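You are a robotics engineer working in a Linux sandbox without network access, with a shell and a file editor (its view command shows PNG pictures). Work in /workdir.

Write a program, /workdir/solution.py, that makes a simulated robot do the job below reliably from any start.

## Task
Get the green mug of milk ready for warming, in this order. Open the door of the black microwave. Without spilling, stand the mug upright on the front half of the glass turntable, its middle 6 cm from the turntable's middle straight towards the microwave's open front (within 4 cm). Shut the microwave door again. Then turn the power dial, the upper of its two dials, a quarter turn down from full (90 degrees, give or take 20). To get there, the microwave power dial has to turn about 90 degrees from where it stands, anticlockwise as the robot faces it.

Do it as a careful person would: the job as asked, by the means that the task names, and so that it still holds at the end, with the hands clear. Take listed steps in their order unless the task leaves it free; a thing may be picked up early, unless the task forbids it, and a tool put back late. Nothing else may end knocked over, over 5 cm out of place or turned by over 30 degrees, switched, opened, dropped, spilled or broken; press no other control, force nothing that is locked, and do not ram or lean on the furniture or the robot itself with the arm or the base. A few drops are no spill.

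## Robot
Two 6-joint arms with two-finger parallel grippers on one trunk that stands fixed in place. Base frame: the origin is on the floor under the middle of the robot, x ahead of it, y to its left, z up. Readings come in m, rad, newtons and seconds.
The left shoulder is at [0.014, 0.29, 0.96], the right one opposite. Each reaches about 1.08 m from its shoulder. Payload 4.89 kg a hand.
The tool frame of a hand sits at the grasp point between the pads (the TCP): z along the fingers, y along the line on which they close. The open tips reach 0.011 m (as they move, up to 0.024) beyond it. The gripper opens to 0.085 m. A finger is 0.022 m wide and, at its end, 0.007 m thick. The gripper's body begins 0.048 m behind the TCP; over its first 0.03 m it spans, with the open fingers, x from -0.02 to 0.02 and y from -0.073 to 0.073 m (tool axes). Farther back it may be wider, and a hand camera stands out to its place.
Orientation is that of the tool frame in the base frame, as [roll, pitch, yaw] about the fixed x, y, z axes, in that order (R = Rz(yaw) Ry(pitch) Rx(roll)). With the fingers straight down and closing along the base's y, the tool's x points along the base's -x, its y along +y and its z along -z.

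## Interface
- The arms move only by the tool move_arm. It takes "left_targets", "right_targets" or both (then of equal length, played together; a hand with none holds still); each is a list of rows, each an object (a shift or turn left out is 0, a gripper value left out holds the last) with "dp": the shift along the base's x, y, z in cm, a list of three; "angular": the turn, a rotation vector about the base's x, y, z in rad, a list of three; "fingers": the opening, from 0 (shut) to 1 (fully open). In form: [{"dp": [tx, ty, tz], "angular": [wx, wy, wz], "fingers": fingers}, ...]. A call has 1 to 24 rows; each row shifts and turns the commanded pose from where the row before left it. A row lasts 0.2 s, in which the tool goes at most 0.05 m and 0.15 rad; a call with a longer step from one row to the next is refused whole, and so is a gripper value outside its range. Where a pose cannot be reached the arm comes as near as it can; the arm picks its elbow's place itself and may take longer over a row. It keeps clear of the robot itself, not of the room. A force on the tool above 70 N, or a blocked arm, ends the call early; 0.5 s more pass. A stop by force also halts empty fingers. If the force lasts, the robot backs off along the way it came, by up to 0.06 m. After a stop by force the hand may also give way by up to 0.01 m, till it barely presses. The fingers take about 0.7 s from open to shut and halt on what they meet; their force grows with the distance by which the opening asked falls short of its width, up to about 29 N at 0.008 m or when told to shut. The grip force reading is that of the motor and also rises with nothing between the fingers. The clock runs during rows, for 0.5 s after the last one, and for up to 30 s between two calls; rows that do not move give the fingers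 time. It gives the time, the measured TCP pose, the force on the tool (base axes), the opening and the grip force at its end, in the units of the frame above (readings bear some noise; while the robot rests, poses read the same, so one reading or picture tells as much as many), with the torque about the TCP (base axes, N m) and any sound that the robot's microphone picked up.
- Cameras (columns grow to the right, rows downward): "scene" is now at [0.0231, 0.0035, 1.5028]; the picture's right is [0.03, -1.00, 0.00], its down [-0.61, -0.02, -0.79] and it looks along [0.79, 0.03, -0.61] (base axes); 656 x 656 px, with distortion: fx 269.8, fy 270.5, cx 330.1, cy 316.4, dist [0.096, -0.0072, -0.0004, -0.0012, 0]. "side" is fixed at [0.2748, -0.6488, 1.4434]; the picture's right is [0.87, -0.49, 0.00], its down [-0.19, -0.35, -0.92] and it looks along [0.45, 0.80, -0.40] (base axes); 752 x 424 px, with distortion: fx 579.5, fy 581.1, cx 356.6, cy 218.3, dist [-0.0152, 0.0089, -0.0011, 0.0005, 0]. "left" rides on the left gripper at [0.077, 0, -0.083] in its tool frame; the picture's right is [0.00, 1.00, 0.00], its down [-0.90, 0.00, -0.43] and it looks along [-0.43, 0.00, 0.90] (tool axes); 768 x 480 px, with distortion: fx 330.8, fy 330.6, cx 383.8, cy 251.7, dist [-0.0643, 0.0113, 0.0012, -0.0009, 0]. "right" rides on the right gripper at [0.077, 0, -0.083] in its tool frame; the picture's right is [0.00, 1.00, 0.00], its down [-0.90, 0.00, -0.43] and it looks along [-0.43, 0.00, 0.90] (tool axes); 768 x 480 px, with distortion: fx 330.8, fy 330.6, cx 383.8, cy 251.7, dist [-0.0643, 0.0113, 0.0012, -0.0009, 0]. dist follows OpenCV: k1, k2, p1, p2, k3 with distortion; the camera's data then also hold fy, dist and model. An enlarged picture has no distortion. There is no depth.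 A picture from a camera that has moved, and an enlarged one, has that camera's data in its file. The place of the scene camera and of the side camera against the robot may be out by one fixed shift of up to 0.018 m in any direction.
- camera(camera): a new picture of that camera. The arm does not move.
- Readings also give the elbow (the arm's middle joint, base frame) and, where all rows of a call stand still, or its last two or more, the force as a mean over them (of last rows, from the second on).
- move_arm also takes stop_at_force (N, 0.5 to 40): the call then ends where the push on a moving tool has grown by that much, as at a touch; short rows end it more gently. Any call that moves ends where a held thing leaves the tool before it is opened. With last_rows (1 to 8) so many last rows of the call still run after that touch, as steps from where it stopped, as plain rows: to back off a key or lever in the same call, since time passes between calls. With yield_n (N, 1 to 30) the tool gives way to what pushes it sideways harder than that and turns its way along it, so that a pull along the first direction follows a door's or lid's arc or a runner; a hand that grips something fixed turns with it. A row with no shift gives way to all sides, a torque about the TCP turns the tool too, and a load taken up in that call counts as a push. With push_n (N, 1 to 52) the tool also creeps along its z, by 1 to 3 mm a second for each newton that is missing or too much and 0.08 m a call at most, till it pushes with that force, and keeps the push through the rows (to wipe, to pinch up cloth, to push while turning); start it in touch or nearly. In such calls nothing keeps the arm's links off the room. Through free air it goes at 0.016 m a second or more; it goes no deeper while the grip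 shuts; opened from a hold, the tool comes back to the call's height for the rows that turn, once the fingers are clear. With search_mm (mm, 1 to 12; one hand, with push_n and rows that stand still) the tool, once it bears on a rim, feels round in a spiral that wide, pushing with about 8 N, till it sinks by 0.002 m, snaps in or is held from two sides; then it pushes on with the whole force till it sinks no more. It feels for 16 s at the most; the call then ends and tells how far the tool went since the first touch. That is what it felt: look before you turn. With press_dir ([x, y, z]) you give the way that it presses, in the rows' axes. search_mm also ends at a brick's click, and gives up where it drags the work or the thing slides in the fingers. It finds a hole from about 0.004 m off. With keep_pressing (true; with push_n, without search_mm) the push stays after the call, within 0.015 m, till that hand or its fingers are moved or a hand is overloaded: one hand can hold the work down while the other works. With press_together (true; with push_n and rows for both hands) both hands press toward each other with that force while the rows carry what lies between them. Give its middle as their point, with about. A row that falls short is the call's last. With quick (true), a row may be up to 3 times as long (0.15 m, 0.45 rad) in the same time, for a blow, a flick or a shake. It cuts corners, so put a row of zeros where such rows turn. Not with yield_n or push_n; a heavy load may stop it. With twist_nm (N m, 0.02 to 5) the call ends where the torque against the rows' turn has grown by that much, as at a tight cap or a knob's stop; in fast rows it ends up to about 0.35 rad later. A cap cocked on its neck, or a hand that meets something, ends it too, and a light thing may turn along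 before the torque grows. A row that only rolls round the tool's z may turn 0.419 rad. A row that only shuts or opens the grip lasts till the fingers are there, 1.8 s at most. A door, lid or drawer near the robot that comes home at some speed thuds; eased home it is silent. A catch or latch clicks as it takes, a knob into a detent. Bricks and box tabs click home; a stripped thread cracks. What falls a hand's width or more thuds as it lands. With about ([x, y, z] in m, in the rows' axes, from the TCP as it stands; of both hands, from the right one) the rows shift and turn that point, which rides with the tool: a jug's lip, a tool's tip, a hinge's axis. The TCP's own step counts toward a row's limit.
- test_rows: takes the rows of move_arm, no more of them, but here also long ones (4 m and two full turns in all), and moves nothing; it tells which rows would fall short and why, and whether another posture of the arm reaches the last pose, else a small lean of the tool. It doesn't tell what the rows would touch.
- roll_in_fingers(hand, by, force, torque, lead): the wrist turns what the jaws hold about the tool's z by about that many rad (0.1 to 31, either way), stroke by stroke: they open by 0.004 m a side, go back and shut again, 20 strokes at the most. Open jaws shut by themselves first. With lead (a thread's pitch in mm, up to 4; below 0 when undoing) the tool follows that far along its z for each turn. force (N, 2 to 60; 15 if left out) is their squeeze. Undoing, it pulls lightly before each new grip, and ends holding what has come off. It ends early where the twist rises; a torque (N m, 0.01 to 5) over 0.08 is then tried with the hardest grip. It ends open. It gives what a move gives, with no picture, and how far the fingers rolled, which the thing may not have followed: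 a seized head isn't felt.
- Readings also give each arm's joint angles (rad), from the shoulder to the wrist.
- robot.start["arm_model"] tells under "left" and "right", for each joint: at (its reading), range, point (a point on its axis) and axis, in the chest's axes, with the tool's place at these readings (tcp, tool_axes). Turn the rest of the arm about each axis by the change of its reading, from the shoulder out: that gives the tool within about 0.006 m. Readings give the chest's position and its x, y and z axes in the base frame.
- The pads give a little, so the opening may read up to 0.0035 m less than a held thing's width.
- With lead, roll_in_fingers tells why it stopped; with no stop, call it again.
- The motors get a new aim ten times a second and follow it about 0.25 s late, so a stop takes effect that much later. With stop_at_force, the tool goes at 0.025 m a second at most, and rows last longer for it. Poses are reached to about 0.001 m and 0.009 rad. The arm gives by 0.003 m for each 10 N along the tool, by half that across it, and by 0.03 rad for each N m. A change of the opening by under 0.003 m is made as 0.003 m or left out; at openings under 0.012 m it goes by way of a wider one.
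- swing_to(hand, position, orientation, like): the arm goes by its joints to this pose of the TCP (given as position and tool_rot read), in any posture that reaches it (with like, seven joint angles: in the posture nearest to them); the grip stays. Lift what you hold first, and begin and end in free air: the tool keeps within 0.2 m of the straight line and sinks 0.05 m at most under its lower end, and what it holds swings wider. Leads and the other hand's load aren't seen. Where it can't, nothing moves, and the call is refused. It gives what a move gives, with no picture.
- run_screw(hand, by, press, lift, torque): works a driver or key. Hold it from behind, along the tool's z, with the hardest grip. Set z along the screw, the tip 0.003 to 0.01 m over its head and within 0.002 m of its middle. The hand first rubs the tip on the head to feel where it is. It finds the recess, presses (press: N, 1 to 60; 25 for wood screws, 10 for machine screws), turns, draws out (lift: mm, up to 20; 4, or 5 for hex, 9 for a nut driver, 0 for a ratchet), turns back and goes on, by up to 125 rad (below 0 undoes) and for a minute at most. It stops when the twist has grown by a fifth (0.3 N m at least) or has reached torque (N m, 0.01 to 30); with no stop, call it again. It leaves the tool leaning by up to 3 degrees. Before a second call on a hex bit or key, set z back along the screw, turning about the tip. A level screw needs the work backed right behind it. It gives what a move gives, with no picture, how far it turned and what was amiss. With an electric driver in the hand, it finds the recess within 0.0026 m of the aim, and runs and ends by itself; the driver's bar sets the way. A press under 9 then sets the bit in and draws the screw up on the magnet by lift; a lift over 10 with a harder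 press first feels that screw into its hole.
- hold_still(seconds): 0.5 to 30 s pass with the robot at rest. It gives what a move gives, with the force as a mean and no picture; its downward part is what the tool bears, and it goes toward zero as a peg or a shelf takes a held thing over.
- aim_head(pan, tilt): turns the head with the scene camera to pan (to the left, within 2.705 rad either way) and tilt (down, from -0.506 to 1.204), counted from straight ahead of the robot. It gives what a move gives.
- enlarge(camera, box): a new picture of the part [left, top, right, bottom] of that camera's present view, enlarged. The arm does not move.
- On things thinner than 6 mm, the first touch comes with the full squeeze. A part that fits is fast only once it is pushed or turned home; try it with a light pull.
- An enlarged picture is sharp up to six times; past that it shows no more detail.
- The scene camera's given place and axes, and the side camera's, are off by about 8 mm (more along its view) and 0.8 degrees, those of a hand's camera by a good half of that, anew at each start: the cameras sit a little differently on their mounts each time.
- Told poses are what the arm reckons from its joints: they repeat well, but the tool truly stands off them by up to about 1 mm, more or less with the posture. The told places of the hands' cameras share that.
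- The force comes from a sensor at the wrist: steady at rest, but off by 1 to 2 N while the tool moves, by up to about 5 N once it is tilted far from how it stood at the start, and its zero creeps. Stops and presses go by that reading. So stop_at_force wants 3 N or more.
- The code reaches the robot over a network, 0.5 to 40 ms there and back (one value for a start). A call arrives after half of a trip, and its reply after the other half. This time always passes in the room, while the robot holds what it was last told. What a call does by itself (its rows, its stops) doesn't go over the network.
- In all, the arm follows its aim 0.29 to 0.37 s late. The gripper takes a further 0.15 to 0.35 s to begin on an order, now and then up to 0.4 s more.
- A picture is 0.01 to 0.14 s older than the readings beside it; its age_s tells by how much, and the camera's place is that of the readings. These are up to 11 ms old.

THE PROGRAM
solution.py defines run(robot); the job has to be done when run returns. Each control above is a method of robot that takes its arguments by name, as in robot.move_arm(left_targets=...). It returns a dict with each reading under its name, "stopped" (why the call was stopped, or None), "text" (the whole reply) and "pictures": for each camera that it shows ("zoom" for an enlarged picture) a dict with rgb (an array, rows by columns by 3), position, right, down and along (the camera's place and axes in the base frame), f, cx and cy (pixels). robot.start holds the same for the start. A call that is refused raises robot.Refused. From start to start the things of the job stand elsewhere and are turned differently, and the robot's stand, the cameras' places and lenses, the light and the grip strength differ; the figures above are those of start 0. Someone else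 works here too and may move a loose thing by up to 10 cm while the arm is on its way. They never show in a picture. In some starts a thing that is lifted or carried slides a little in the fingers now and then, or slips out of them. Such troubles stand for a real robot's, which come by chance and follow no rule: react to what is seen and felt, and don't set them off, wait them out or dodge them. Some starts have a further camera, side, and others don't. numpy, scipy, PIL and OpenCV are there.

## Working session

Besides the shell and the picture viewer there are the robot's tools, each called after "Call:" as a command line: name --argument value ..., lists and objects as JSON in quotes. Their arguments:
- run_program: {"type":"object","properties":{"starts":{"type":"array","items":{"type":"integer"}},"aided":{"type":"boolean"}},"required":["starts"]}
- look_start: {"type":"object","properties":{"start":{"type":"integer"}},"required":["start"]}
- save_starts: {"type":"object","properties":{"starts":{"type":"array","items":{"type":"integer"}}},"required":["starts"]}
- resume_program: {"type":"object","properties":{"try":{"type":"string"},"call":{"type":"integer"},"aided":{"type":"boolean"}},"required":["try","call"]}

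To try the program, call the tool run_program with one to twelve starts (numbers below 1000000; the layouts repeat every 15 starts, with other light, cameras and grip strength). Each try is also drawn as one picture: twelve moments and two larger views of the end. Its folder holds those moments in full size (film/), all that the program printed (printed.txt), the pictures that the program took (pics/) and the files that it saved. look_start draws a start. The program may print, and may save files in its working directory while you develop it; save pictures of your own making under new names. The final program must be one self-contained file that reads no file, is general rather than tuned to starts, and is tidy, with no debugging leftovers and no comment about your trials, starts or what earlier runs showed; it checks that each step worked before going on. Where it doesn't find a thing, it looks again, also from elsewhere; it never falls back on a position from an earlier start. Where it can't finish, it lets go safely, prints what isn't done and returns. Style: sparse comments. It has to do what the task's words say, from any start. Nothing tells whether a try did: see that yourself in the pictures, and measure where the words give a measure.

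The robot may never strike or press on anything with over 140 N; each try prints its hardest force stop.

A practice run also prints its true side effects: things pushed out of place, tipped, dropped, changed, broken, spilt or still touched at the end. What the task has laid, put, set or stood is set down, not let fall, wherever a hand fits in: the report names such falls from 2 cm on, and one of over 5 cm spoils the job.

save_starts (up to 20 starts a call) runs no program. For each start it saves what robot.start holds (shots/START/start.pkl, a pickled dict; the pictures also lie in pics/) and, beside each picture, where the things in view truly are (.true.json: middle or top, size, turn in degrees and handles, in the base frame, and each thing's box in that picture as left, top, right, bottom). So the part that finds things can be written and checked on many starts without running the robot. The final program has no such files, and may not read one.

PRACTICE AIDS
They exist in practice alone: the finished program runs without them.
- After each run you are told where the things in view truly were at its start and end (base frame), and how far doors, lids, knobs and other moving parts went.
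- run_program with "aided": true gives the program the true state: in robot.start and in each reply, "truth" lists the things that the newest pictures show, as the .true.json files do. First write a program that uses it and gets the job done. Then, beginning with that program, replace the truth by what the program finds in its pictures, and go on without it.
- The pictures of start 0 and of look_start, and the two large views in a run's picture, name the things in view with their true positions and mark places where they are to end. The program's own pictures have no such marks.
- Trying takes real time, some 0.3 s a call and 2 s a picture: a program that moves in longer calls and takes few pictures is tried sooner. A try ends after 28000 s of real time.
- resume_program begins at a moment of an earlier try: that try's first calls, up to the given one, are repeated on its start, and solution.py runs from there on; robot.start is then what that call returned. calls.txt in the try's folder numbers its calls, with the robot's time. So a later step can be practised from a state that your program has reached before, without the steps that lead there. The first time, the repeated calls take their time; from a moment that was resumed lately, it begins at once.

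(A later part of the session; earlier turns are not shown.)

Call:
run_program --starts '[100,101,102,103,104,105,106,107,108,109,110,111]'

```text
start 100: the program ran to its end; ended at 232 s after 138 calls; force stops 0; side effects: none; picture: runs/015_start100/film.png
truly, at the start (base frame, m): microwave door middle [0.788, 0.006, 0.991], turned to 0.0 degrees (shut 0.0, open 100.0); mug middle [0.8, 0.408, 0.957], turned 178.0 degrees; microwave power dial middle [0.76, -0.223, 1.044], turned to 180.0 degrees (shut 0.0, open 180.0); microwave timer dial middle [0.76, -0.223, 0.947], turned to 0.0 degrees (shut 0.0, open 300.0)
truly, at the end (base frame, m): microwave door middle [0.788, 0.006, 0.991], turned to 0.0 degrees (shut 0.0, open 100.0); mug middle [0.9, -0.002, 0.949], turned 2.0 degrees; microwave plate top [0.954, -0.002, 0.902], turned -90.0 degrees; microwave power dial middle [0.76, -0.223, 1.044], turned to 90.1 degrees (shut 0.0, open 180.0); microwave timer dial middle [0.76, -0.223, 0.947], turned to 0.0 degrees (shut 0.0, open 300.0); microwave turntable middle [0.954, -0.002, 0.898], turned to -0.0 degrees (shut 0.0, open 90.0)
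truly, parts that move: microwave door turns from 0 (shut) to 100 (open) degrees: 0 at the start, 0 to 90.3 on the way, 0 at the end; microwave power dial turns from 0 (shut) to 180 (open) degrees: 180 at the start, 90.1 to 180 on the way, 90.1 at the end; microwave timer dial turns from 0 (shut) to 300 (open) degrees: 0 at the start, 0 to 0 on the way, 0 at the end; microwave turntable turns from 0 (shut) to 90 (open) degrees: 0 at the start, 0 to 0 on the way, -0 at the end; kettle lid turns from 0 (shut) to 82 (open) degrees: -0 at the start, -0 to -0 on the way, -0 at the end; kettle switch turns from 0 (shut) to 14 (open) degrees: 0 at the start, 0 to 0 on the way, 0 at the end
The mug is in the microwave, the door is shut and the power is turned down.

start 101: the program ran to its end; ended at 261 s after 161 calls; force stops 0; side effects: none; picture: runs/015_start101/film.png
truly, at the start (base frame, m): microwave door middle [0.688, 0.006, 0.991], turned to 0.0 degrees (shut 0.0, open 100.0); mug middle [0.673, 0.414, 0.957], turned -167.0 degrees; microwave plate top [0.854, -0.002, 0.902], turned -90.0 degrees; microwave power dial middle [0.66, -0.223, 1.044], turned to 180.0 degrees (shut 0.0, open 180.0); microwave timer dial middle [0.66, -0.223, 0.947], turned to 0.0 degrees (shut 0.0, open 300.0)
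truly, at the end (base frame, m): microwave door middle [0.688, 0.006, 0.991], turned to -0.0 degrees (shut 0.0, open 100.0); mug middle [0.8, -0.001, 0.949], turned 0.0 degrees; microwave plate top [0.854, -0.002, 0.902], turned -90.0 degrees; microwave power dial middle [0.66, -0.223, 1.044], turned to 90.2 degrees (shut 0.0, open 180.0); microwave timer dial middle [0.66, -0.223, 0.947], turned to 0.0 degrees (shut 0.0, open 300.0); microwave turntable middle [0.854, -0.002, 0.898], turned to -0.0 degrees (shut 0.0, open 90.0)
truly, parts that move: microwave door turns from 0 (shut) to 100 (open) degrees: 0 at the start, 0 to 90.2 on the way, -0 at the end; microwave power dial turns from 0 (shut) to 180 (open) degrees: 180 at the start, 90.2 to 180 on the way, 90.2 at the end; microwave timer dial turns from 0 (shut) to 300 (open) degrees: 0 at the start, 0 to 0 on the way, 0 at the end; microwave turntable turns from 0 (shut) to 90 (open) degrees: 0 at the start, 0 to 0 on the way, -0 at the end; kettle lid turns from 0 (shut) to 82 (open) degrees: -0 at the start, -0 to -0 on the way, -0 at the end; kettle switch turns from 0 (shut) to 14 (open) degrees: 0 at the start, 0 to 0 on the way, 0 at the end
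Could not stand the mug on it: the mug has slid in the fingers.
The mug is in the microwave, the door is shut and the power is turned down.

start 102: the program ran to its end; ended at 233 s after 138 calls; force stops 0; side effects: none; picture: runs/015_start102/film.png
truly, at the start (base frame, m): microwave door middle [0.888, 0.006, 0.991], turned to 0.0 degrees (shut 0.0, open 100.0); mug middle [0.784, 0.451, 0.957], turned -79.0 degrees; microwave power dial middle [0.86, -0.223, 1.044], turned to 180.0 degrees (shut 0.0, open 180.0); microwave timer dial middle [0.86, -0.223, 0.947], turned to 0.0 degrees (shut 0.0, open 300.0)
truly, at the end (base frame, m): microwave door middle [0.888, 0.006, 0.991], turned to -0.0 degrees (shut 0.0, open 100.0); mug middle [0.996, -0.004, 0.949], turned -1.0 degrees; microwave plate top [1.054, -0.002, 0.902], turned -90.0 degrees; microwave power dial middle [0.86, -0.223, 1.044], turned to 90.1 degrees (shut 0.0, open 180.0); microwave timer dial middle [0.86, -0.223, 0.947], turned to 0.0 degrees (shut 0.0, open 300.0); microwave turntable middle [1.054, -0.002, 0.898], turned to 0.1 degrees (shut 0.0, open 90.0)
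truly, parts that move: microwave door turns from 0 (shut) to 100 (open) degrees: 0 at the start, 0 to 90.6 on the way, -0 at the end; microwave power dial turns from 0 (shut) to 180 (open) degrees: 180 at the start, 90.1 to 180 on the way, 90.1 at the end; microwave timer dial turns from 0 (shut) to 300 (open) degrees: 0 at the start, 0 to 0 on the way, 0 at the end; microwave turntable turns from 0 (shut) to 90 (open) degrees: 0 at the start, 0 to 0.1 on the way, 0.1 at the end; kettle lid turns from 0 (shut) to 82 (open) degrees: -0 at the start, -0 to -0 on the way, -0 at the end; kettle switch turns from 0 (shut) to 14 (open) degrees: 0 at the start, 0 to 0 on the way, 0 at the end
The mug is in the microwave, the door is shut and the power is turned down.

start 103: the program ran to its end; ended at 268 s after 163 calls; force stops 0; side effects: none; picture: runs/015_start103/film.png
truly, at the start (base frame, m): microwave door middle [0.838, -0.044, 0.991], turned to 0.0 degrees (shut 0.0, open 100.0); mug middle [0.863, 0.34, 0.957], turned -11.0 degrees; microwave plate top [1.004, -0.052, 0.902], turned -90.0 degrees; microwave power dial middle [0.811, -0.273, 1.044], turned to 180.0 degrees (shut 0.0, open 180.0)
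truly, at the end (base frame, m): microwave door middle [0.838, -0.044, 0.991], turned to -0.0 degrees (shut 0.0, open 100.0); mug middle [0.954, -0.049, 0.949], turned 1.0 degrees; microwave plate top [1.004, -0.052, 0.902], turned -90.0 degrees; microwave power dial middle [0.811, -0.273, 1.044], turned to 89.9 degrees (shut 0.0, open 180.0); microwave timer dial middle [0.811, -0.273, 0.947], turned to 0.0 degrees (shut 0.0, open 300.0); microwave turntable middle [1.004, -0.052, 0.898], turned to 0.0 degrees (shut 0.0, open 90.0)
truly, parts that move: microwave door turns from 0 (shut) to 100 (open) degrees: 0 at the start, 0 to 89.9 on the way, -0 at the end; microwave power dial turns from 0 (shut) to 180 (open) degrees: 180 at the start, 89.9 to 180 on the way, 89.9 at the end; microwave timer dial turns from 0 (shut) to 300 (open) degrees: 0 at the start, 0 to 0 on the way, 0 at the end; microwave turntable turns from 0 (shut) to 90 (open) degrees: 0 at the start, 0 to 0 on the way, 0 at the end; kettle lid turns from 0 (shut) to 82 (open) degrees: -0 at the start, -0 to -0 on the way, -0 at the end; kettle switch turns from 0 (shut) to 14 (open) degrees: 0 at the start, 0 to 0 on the way, 0 at the end
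Could not stand the mug on it: the mug has slid in the fingers.
The mug is in the microwave, the door is shut and the power is turned down.

start 104: the program ran to its end; ended at 229 s after 139 calls; force stops 0; side effects: none; picture: runs/015_start104/film.png
truly, at the start (base frame, m): microwave door middle [0.788, 0.006, 0.991], turned to 0.0 degrees (shut 0.0, open 100.0); mug middle [0.772, 0.423, 0.957], turned 82.0 degrees; microwave power dial middle [0.76, -0.223, 1.044], turned to 180.0 degrees (shut 0.0, open 180.0)
truly, at the end (base frame, m): microwave door middle [0.788, 0.006, 0.991], turned to -0.0 degrees (shut 0.0, open 100.0); mug middle [0.902, -0.003, 0.949], turned 1.0 degrees; microwave plate top [0.954, -0.002, 0.902], turned -90.0 degrees; microwave power dial middle [0.76, -0.223, 1.044], turned to 90.1 degrees (shut 0.0, open 180.0); microwave timer dial middle [0.76, -0.223, 0.947], turned to 0.0 degrees (shut 0.0, open 300.0); microwave turntable middle [0.954, -0.002, 0.898], turned to -0.3 degrees (shut 0.0, open 90.0)
truly, parts that move: microwave door turns from 0 (shut) to 100 (open) degrees: 0 at the start, 0 to 90.3 on the way, -0 at the end; microwave power dial turns from 0 (shut) to 180 (open) degrees: 180 at the start, 90.1 to 180 on the way, 90.1 at the end; microwave timer dial turns from 0 (shut) to 300 (open) degrees: 0 at the start, 0 to 0 on the way, 0 at the end; microwave turntable turns from 0 (shut) to 90 (open) degrees: 0 at the start, -0.3 to 0 on the way, -0.3 at the end; kettle lid turns from 0 (shut) to 82 (open) degrees: -0 at the start, -0 to -0 on the way, -0 at the end; kettle switch turns from 0 (shut) to 14 (open) degrees: 0 at the start, 0 to 0 on the way, 0 at the end
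The mug is in the microwave, the door is shut and the power is turned down.

start 105: the program ran to its end; ended at 234 s after 138 calls; force stops 0; side effects: none; picture: runs/015_start105/film.png
truly, at the start (base frame, m): microwave door middle [0.838, -0.044, 0.991], turned to 0.0 degrees (shut 0.0, open 100.0); mug middle [0.755, 0.35, 0.957], turned 107.0 degrees; microwave plate top [1.004, -0.052, 0.902], turned -90.0 degrees; microwave power dial middle [0.81, -0.273, 1.044], turned to 180.0 degrees (shut 0.0, open 180.0); microwave timer dial middle [0.81, -0.273, 0.947], turned to 0.0 degrees (shut 0.0, open 300.0)
truly, at the end (base frame, m): microwave door middle [0.838, -0.044, 0.991], turned to 0.0 degrees (shut 0.0, open 100.0); mug middle [0.953, -0.05, 0.949], turned 2.0 degrees; microwave plate top [1.004, -0.052, 0.902], turned -90.0 degrees; microwave power dial middle [0.81, -0.273, 1.044], turned to 89.7 degrees (shut 0.0, open 180.0); microwave timer dial middle [0.81, -0.273, 0.947], turned to 0.0 degrees (shut 0.0, open 300.0); microwave turntable middle [1.004, -0.052, 0.898], turned to -0.0 degrees (shut 0.0, open 90.0)
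truly, parts that move: microwave door turns from 0 (shut) to 100 (open) degrees: 0 at the start, 0 to 90.2 on the way, 0 at the end; microwave power dial turns from 0 (shut) to 180 (open) degrees: 180 at the start, 89.7 to 180 on the way, 89.7 at the end; microwave timer dial turns from 0 (shut) to 300 (open) degrees: 0 at the start, 0 to 0 on the way, 0 at the end; microwave turntable turns from 0 (shut) to 90 (open) degrees: 0 at the start, 0 to 0 on the way, -0 at the end; kettle lid turns from 0 (shut) to 82 (open) degrees: -0 at the start, -0 to -0 on the way, -0 at the end; kettle switch turns from 0 (shut) to 14 (open) degrees: 0 at the start, 0 to 0 on the way, 0 at the end
The mug is in the microwave, the door is shut and the power is turned down.

start 106: the program ran to its end; ended at 303 s after 197 calls; force stops 0; side effects: none; picture: runs/015_start106/film.png
truly, at the start (base frame, m): microwave door middle [0.838, -0.044, 0.991], turned to 0.0 degrees (shut 0.0, open 100.0); mug middle [0.81, 0.41, 0.957], turned 164.0 degrees; microwave power dial middle [0.81, -0.273, 1.044], turned to 180.0 degrees (shut 0.0, open 180.0); microwave timer dial middle [0.81, -0.273, 0.947], turned to 0.0 degrees (shut 0.0, open 300.0)
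truly, at the end (base frame, m): microwave door middle [0.838, -0.044, 0.991], turned to -0.0 degrees (shut 0.0, open 100.0); mug middle [0.95, -0.052, 0.949], turned 3.0 degrees; microwave plate top [1.004, -0.052, 0.902], turned -90.0 degrees; microwave power dial middle [0.81, -0.273, 1.044], turned to 90.4 degrees (shut 0.0, open 180.0); microwave timer dial middle [0.81, -0.273, 0.947], turned to 0.0 degrees (shut 0.0, open 300.0); microwave turntable middle [1.004, -0.052, 0.898], turned to -0.0 degrees (shut 0.0, open 90.0)
truly, parts that move: microwave door turns from 0 (shut) to 100 (open) degrees: 0 at the start, 0 to 90.1 on the way, -0 at the end; microwave power dial turns from 0 (shut) to 180 (open) degrees: 180 at the start, 90.4 to 180 on the way, 90.4 at the end; microwave timer dial turns from 0 (shut) to 300 (open) degrees: 0 at the start, 0 to 0 on the way, 0 at the end; microwave turntable turns from 0 (shut) to 90 (open) degrees: 0 at the start, -0.1 to 0 on the way, -0 at the end; kettle lid turns from 0 (shut) to 82 (open) degrees: -0 at the start, -0 to -0 on the way, -0 at the end; kettle switch turns from 0 (shut) to 14 (open) degrees: 0 at the start, 0 to 0 on the way, 0 at the end
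Could not pick up the mug: the mug has slipped.
Could not pick up the mug: the mug has slipped.
The mug is in the microwave, the door is shut and the power is turned down.

start 107: the program ran to its end; ended at 225 s after 140 calls; force stops 0; side effects: none; picture: runs/015_start107/film.png
truly, at the start (base frame, m): microwave door middle [0.838, -0.044, 0.991], turned to 0.0 degrees (shut 0.0, open 100.0); mug middle [0.841, 0.386, 0.957], turned -15.0 degrees; microwave plate top [1.004, -0.052, 0.902], turned -90.0 degrees; microwave power dial middle [0.81, -0.273, 1.044], turned to 180.0 degrees (shut 0.0, open 180.0); microwave timer dial middle [0.81, -0.273, 0.947], turned to 0.0 degrees (shut 0.0, open 300.0)
truly, at the end (base frame, m): microwave door middle [0.838, -0.044, 0.991], turned to -0.0 degrees (shut 0.0, open 100.0); mug middle [0.95, -0.053, 0.949], turned -2.0 degrees; microwave plate top [1.004, -0.052, 0.902], turned -90.0 degrees; microwave power dial middle [0.81, -0.273, 1.044], turned to 90.0 degrees (shut 0.0, open 180.0); microwave timer dial middle [0.81, -0.273, 0.947], turned to 0.0 degrees (shut 0.0, open 300.0); microwave turntable middle [1.004, -0.052, 0.898], turned to -0.1 degrees (shut 0.0, open 90.0)
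truly, parts that move: microwave door turns from 0 (shut) to 100 (open) degrees: 0 at the start, 0 to 89.8 on the way, -0 at the end; microwave power dial turns from 0 (shut) to 180 (open) degrees: 180 at the start, 90 to 180 on the way, 90 at the end; microwave timer dial turns from 0 (shut) to 300 (open) degrees: 0 at the start, 0 to 0 on the way, 0 at the end; microwave turntable turns from 0 (shut) to 90 (open) degrees: 0 at the start, -0.1 to 0 on the way, -0.1 at the end; kettle lid turns from 0 (shut) to 82 (open) degrees: -0 at the start, -0 to -0 on the way, -0 at the end; kettle switch turns from 0 (shut) to 14 (open) degrees: 0 at the start, 0 to 0 on the way, 0 at the end
The mug is in the microwave, the door is shut and the power is turned down.

start 108: the program ran to its end; ended at 259 s after 161 calls; force stops 0; side effects: none; picture: runs/015_start108/film.png
truly, at the start (base frame, m): microwave door middle [0.688, -0.194, 0.991], turned to 0.0 degrees (shut 0.0, open 100.0); mug middle [0.617, 0.269, 0.957], turned 174.0 degrees; microwave plate top [0.854, -0.202, 0.902], turned -90.0 degrees; microwave power dial middle [0.66, -0.423, 1.044], turned to 180.0 degrees (shut 0.0, open 180.0); microwave timer dial middle [0.66, -0.423, 0.947], turned to 0.0 degrees (shut 0.0, open 300.0)
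truly, at the end (base frame, m): microwave door middle [0.688, -0.194, 0.991], turned to -0.0 degrees (shut 0.0, open 100.0); mug middle [0.798, -0.202, 0.949], turned 0.0 degrees; microwave plate top [0.854, -0.202, 0.902], turned -90.0 degrees; microwave power dial middle [0.66, -0.423, 1.044], turned to 89.7 degrees (shut 0.0, open 180.0); microwave timer dial middle [0.66, -0.423, 0.947], turned to 0.0 degrees (shut 0.0, open 300.0); colander middle [0.688, 0.518, 0.972], turned 100.0 degrees; microwave turntable middle [0.854, -0.202, 0.898], turned to 0.0 degrees (shut 0.0, open 90.0)
truly, parts that move: microwave door turns from 0 (shut) to 100 (open) degrees: 0 at the start, 0 to 90.3 on the way, -0 at the end; microwave power dial turns from 0 (shut) to 180 (open) degrees: 180 at the start, 89.7 to 180 on the way, 89.7 at the end; microwave timer dial turns from 0 (shut) to 300 (open) degrees: 0 at the start, 0 to 0 on the way, 0 at the end; microwave turntable turns from 0 (shut) to 90 (open) degrees: 0 at the start, 0 to 0 on the way, 0 at the end; kettle lid turns from 0 (shut) to 82 (open) degrees: -0 at the start, -0 to -0 on the way, -0 at the end; kettle switch turns from 0 (shut) to 14 (open) degrees: 0 at the start, 0 to 0 on the way, 0 at the end
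Could not pick up the mug: the mug has slipped.
The mug is in the microwave, the door is shut and the power is turned down.

start 109: the program ran to its end; ended at 217 s after 136 calls; force stops 0; side effects: none; picture: runs/015_start109/film.png
truly, at the start (base frame, m): microwave door middle [0.838, -0.044, 0.991], turned to 0.0 degrees (shut 0.0, open 100.0); mug middle [0.771, 0.374, 0.957], turned -11.0 degrees; microwave power dial middle [0.81, -0.273, 1.044], turned to 180.0 degrees (shut 0.0, open 180.0); microwave timer dial middle [0.81, -0.273, 0.947], turned to 0.0 degrees (shut 0.0, open 300.0)
truly, at the end (base frame, m): microwave door middle [0.838, -0.044, 0.991], turned to -0.0 degrees (shut 0.0, open 100.0); mug middle [0.947, -0.053, 0.949], turned 0.0 degrees; microwave plate top [1.004, -0.052, 0.902], turned -90.0 degrees; microwave power dial middle [0.81, -0.273, 1.044], turned to 89.3 degrees (shut 0.0, open 180.0); microwave timer dial middle [0.81, -0.273, 0.947], turned to 0.0 degrees (shut 0.0, open 300.0); microwave turntable middle [1.004, -0.052, 0.898], turned to 0.0 degrees (shut 0.0, open 90.0)
truly, parts that move: microwave door turns from 0 (shut) to 100 (open) degrees: 0 at the start, 0 to 89.4 on the way, -0 at the end; microwave power dial turns from 0 (shut) to 180 (open) degrees: 180 at the start, 89.3 to 180 on the way, 89.3 at the end; microwave timer dial turns from 0 (shut) to 300 (open) degrees: 0 at the start, 0 to 0 on the way, 0 at the end; microwave turntable turns from 0 (shut) to 90 (open) degrees: 0 at the start, 0 to 0 on the way, 0 at the end; kettle switch turns from 0 (shut) to 14 (open) degrees: 0 at the start, 0 to 0 on the way, 0 at the end; kettle lid turns from 0 (shut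) to 82 (open) degrees: -0 at the start, -0 to -0 on the way, -0 at the end
The mug is in the microwave, the door is shut and the power is turned down.

start 110: the program ran to its end; ended at 233 s after 139 calls; force stops 0; side effects: none; picture: runs/015_start110/film.png
truly, at the start (base frame, m): microwave door middle [0.838, -0.044, 0.991], turned to 0.0 degrees (shut 0.0, open 100.0); mug middle [0.792, 0.253, 0.957], turned -88.0 degrees; microwave power dial middle [0.81, -0.273, 1.044], turned to 180.0 degrees (shut 0.0, open 180.0); microwave timer dial middle [0.81, -0.273, 0.947], turned to 0.0 degrees (shut 0.0, open 300.0)
truly, at the end (base frame, m): microwave door middle [0.838, -0.044, 0.991], turned to 0.0 degrees (shut 0.0, open 100.0); mug middle [0.95, -0.05, 0.949], turned -4.0 degrees; microwave plate top [1.004, -0.052, 0.902], turned -90.0 degrees; microwave power dial middle [0.81, -0.273, 1.044], turned to 90.0 degrees (shut 0.0, open 180.0); microwave timer dial middle [0.81, -0.273, 0.947], turned to 0.0 degrees (shut 0.0, open 300.0); microwave turntable middle [1.004, -0.052, 0.898], turned to -0.0 degrees (shut 0.0, open 90.0)
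truly, parts that move: microwave door turns from 0 (shut) to 100 (open) degrees: 0 at the start, 0 to 90.2 on the way, 0 at the end; microwave power dial turns from 0 (shut) to 180 (open) degrees: 180 at the start, 90 to 180 on the way, 90 at the end; microwave timer dial turns from 0 (shut) to 300 (open) degrees: 0 at the start, 0 to 0 on the way, 0 at the end; microwave turntable turns from 0 (shut) to 90 (open) degrees: 0 at the start, 0 to 0 on the way, -0 at the end; kettle switch turns from 0 (shut) to 14 (open) degrees: 0 at the start, 0 to 0 on the way, 0 at the end; kettle lid turns from 0 (shut) to 82 (open) degrees: -0 at the start, -0 to -0 on the way, -0 at the end
The mug is in the microwave, the door is shut and the power is turned down.

start 111: the program ran to its end; ended at 222 s after 137 calls; force stops 0; side effects: none; picture: runs/015_start111/film.png
truly, at the start (base frame, m): microwave door middle [0.888, 0.006, 0.991], turned to 0.0 degrees (shut 0.0, open 100.0); mug middle [0.846, 0.379, 0.957], turned 18.0 degrees; microwave power dial middle [0.86, -0.223, 1.044], turned to 180.0 degrees (shut 0.0, open 180.0); microwave timer dial middle [0.86, -0.223, 0.947], turned to 0.0 degrees (shut 0.0, open 300.0)
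truly, at the end (base frame, m): microwave door middle [0.888, 0.006, 0.991], turned to -0.0 degrees (shut 0.0, open 100.0); mug middle [1.0, -0.003, 0.949], turned 0.0 degrees; microwave plate top [1.054, -0.002, 0.902], turned -90.0 degrees; microwave power dial middle [0.86, -0.223, 1.044], turned to 89.6 degrees (shut 0.0, open 180.0); microwave timer dial middle [0.86, -0.223, 0.947], turned to 0.0 degrees (shut 0.0, open 300.0); microwave turntable middle [1.054, -0.002, 0.898], turned to 0.0 degrees (shut 0.0, open 90.0)
truly, parts that move: microwave door turns from 0 (shut) to 100 (open) degrees: 0 at the start, 0 to 89.4 on the way, -0 at the end; microwave power dial turns from 0 (shut) to 180 (open) degrees: 180 at the start, 89.6 to 180 on the way, 89.6 at the end; microwave timer dial turns from 0 (shut) to 300 (open) degrees: 0 at the start, 0 to 0 on the way, 0 at the end; microwave turntable turns from 0 (shut) to 90 (open) degrees: 0 at the start, 0 to 0.1 on the way, 0 at the end; kettle lid turns from 0 (shut) to 82 (open) degrees: -0 at the start, -0 to -0 on the way, -0 at the end; kettle switch turns from 0 (shut) to 14 (open) degrees: 0 at the start, 0 to 0 on the way, 0 at the end
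The mug is in the microwave, the door is shut and the power is turned down.
```

```bash
cd /workdir; python3 dev/summ.py runs/015_*
```

```text
015_start100 camera:100,100 oven:97,68 door:100,82,97 mug:92,64,66,90,71,85,79 counte:55 held_m:88,90,100,100,88,88 plate:94 dial:93,88
   hang 45/1 46/1 47/1 46/1 47/2 48/3 | F fetch5 park_6 open_6 load_6 shut_12 turn_6
015_start101 camera:100,100 oven:97,74 door:100,87,100 mug:91,67,69,84,70,89,80 counte:48 held_m:88,100,98,100,98,100,100,100,100,100,84,90 plate:100 dial:93,88
   hang 45/1 46/0 47/1 57/1 62/1 62/1 62/1 68/1 67/1 47/1 49/3 48/1 | F fetch5 park_5 open_4 load_2 shut_18 turn_6
    #91 Could not stand the mug on it: the mug has slid in the fingers.
015_start102 camera:100,100 oven:99,71 door:100,75,100 mug:89,68,62,94,70,89,78 counte:55 held_m:100,100,100,96,94,88 plate:100 dial:93,86
   hang 46/1 45/1 46/1 45/1 46/1 45/2 | F fetch7 park_8 open_7 load_8 shut_18 turn_7
015_start103 camera:100,100 oven:97,68 door:90,65,95 mug:85,72,71,96,70,84,73 counte:50 held_m:100,94,94,96,88,82,84,94,98,90,86,100 plate:90 dial:93,86
   hang 46/1 47/1 46/1 57/4 59/6 59/3 59/3 60/4 60/1 46/2 47/3 45/1 | F fetch4 park_4 open_5 load_4 shut_22 turn_4
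    #93 Could not stand the mug on it: the mug has slid in the fingers.
015_start104 camera:100,100 oven:95,67 door:95,62,85 mug:85,67,73,98,77,87,80 counte:48 held_m:94,98,100,100,90,84 plate:98 dial:91,86
   hang 46/2 46/2 45/2 46/1 47/3 47/3 | F fetch7 park_7 open_6 load_6 shut_17 turn_3
015_start105 camera:100,100 oven:99,68 door:100,92,100 mug:91,64,63,83,71,85,75 counte:55 held_m:98,100,100,92,92,94 plate:100 dial:93,84
   hang 45/1 46/1 46/1 46/1 47/2 46/2 | F fetch5 park_3 open_7 load_6 shut_10 turn_6
015_start106 camera:100,100 oven:96,70 door:97,77,100 mug:93,65,73,87,69,66,78,69,70,82,80,87,76 counte:55 held_m:100,98,100,92,94,88 plate:100 dial:93,88
   hang 46/1 46/1 46/1 46/0 46/1 46/1 | F fetch8 park_8 open_8 load_8 shut_14 turn_6
    #51 Could not pick up the mug: the mug has slipped.
    #81 Could not pick up the mug: the mug has slipped.
015_start107 camera:100,100 oven:97,70 door:92,87,95 mug:89,73,70,96,76,87,71 counte:45 held_m:100,96,100,92,84,86 plate:94 dial:91,88
   hang 46/1 46/1 46/1 46/1 47/3 47/3 | F fetch9 park_9 open_9 load_9 shut_17 turn_6
015_start108 camera:100,100 oven:86,76 door:90,82,92 mug:89,71,67,88,67,63,86,74,88,75 counte:48 held_m:94,96,100,94,84,88 plate:81 dial:93,84
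   hang 46/0 47/1 47/1 47/0 47/2 47/1 | F fetch7 park_7 open_6 load_8 shut_17 turn_8
    #46 Could not pick up the mug: the mug has slipped.
015_start109 camera:100,100 oven:98,68 door:85,87,90 mug:85,72,63,96,69,83,82 counte:49 held_m:92,90,92,88,84,96 plate:84 dial:93,82
   hang 46/1 46/2 46/1 46/1 54/1 53/1 | F fetch4 park_3 open_5 load_3 shut_9 turn_7
015_start110 camera:100,100 oven:99,73 door:100,85,97 mug:80,72,67,92,71,85,79 counte:24 held_m:100,100,100,96,94,90 plate:98 dial:93,86
   hang 45/1 46/1 46/1 46/0 46/1 47/1 | F fetch5 park_5 open_5 load_4 shut_22 turn_2
015_start111 camera:100,100 oven:97,71 door:100,90,95 mug:91,74,75,92,80,83,79 counte:51 held_m:96,98,100,94,88,90 plate:100 dial:93,88
   hang 47/1 46/1 47/2 49/1 50/2 49/2 | F fetch7 park_7 open_6 load_7 shut_16 turn_4
```

```bash
cd /workdir; for s in 009_start11 009_start25 014_start11; do echo $s; sed -n '/^fetch_mug/,/^shift_mug/p' runs/$s/log.txt | grep 'TRUE\|fit_mug\|handle_b' | cut -c1-130; done; python3 -m pyflakes solution.py 2>&1 | head
```

```text
009_start11
  #17 camera {'camera': 'scene'} ('TRUE', array([0.6915, 0.4183]), [0.91, 1.005], -167.0, 0)
  #18 enlarge {'camera': 'scene', 'box': [133, 234, 294, 395]} ('TRUE', array([0.6915, 0.4183]), [0.91, 1.005], -167.0, 0)
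      fit_mug (array([0.7195, 0.4202, 1.0073]), np.float64(0.9230769230769231)) 0.0s
  #21 camera {'camera': 'left'} ('TRUE', array([0.6915, 0.4183]), [0.91, 1.005], -167.0, 0)
      fit_mug (array([0.6881, 0.4177, 1.0045]), np.float64(0.7450980392156863)) 0.1s
  #24 camera {'camera': 'left'} ('TRUE', array([0.6915, 0.4183]), [0.91, 1.005], -167.0, 0)
      fit_mug (array([0.6892, 0.4177, 1.0013]), np.float64(0.6862745098039216)) 0.2s
      handle_bearing -2.9321531433504733 0.0s
  #26 camera {'camera': 'left'} ('TRUE', array([0.6915, 0.4183]), [0.91, 1.005], -167.0, 0)
  #28 camera {'camera': 'left'} ('TRUE', array([0.6915, 0.4183]), [0.91, 1.005], -167.0, 0)
009_start25
  #17 camera {'camera': 'scene'} ('TRUE', array([0.819 , 0.4073]), [0.91, 1.005], 178.0, 0)
  #18 enlarge {'camera': 'scene', 'box': [176, 238, 310, 372]} ('TRUE', array([0.819 , 0.4073]), [0.91, 1.005], 178.0, 0)
      fit_mug (array([0.7808, 0.4053, 1.0057]), np.float64(0.8717948717948718)) 0.0s
  #21 camera {'camera': 'left'} ('TRUE', array([0.819 , 0.4073]), [0.91, 1.005], 178.0, 0)
      fit_mug (array([0.8161, 0.4062, 1.0016]), np.float64(0.696078431372549)) 0.1s
  #24 camera {'camera': 'left'} ('TRUE', array([0.819 , 0.4073]), [0.91, 1.005], 178.0, 0)
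      fit_mug (array([0.8154, 0.4063, 1.0032]), np.float64(0.7450980392156863)) 0.2s
      handle_bearing 3.07177948351002 0.0s
  #26 camera {'camera': 'left'} ('TRUE', array([0.819 , 0.4073]), [0.91, 1.005], 178.0, 0)
  #28 camera {'camera': 'left'} ('TRUE', array([0.819 , 0.4073]), [0.91, 1.005], 178.0, 0)
014_start11
  #17 camera {'camera': 'scene'} ('TRUE', array([0.6915, 0.4183]), [0.91, 1.005], -167.0, 0)
  #18 enlarge {'camera': 'scene', 'box': [133, 234, 294, 395]} ('TRUE', array([0.6915, 0.4183]), [0.91, 1.005], -167.0, 0)
      fit_mug (array([0.7201, 0.4206, 1.0069]), np.float64(0.9743589743589743)) 0.0s
  #21 camera {'camera': 'left'} ('TRUE', array([0.6915, 0.4183]), [0.91, 1.005], -167.0, 0)
      fit_mug (array([0.6881, 0.4175, 1.0049]), np.float64(0.803921568627451)) 0.1s
  #24 camera {'camera': 'left'} ('TRUE', array([0.6915, 0.4183]), [0.91, 1.005], -167.0, 0)
      fit_mug (array([0.6893, 0.4179, 1.0015]), np.float64(0.6862745098039216)) 0.2s
      handle_bearing -2.9321531433504733 0.0s
  #26 camera {'camera': 'left'} ('TRUE', array([0.6915, 0.4183]), [0.91, 1.005], -167.0, 0)
  #28 camera {'camera': 'left'} ('TRUE', array([0.6915, 0.4183]), [0.91, 1.005], -167.0, 0)
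python3.13: No module named pyflakes
```

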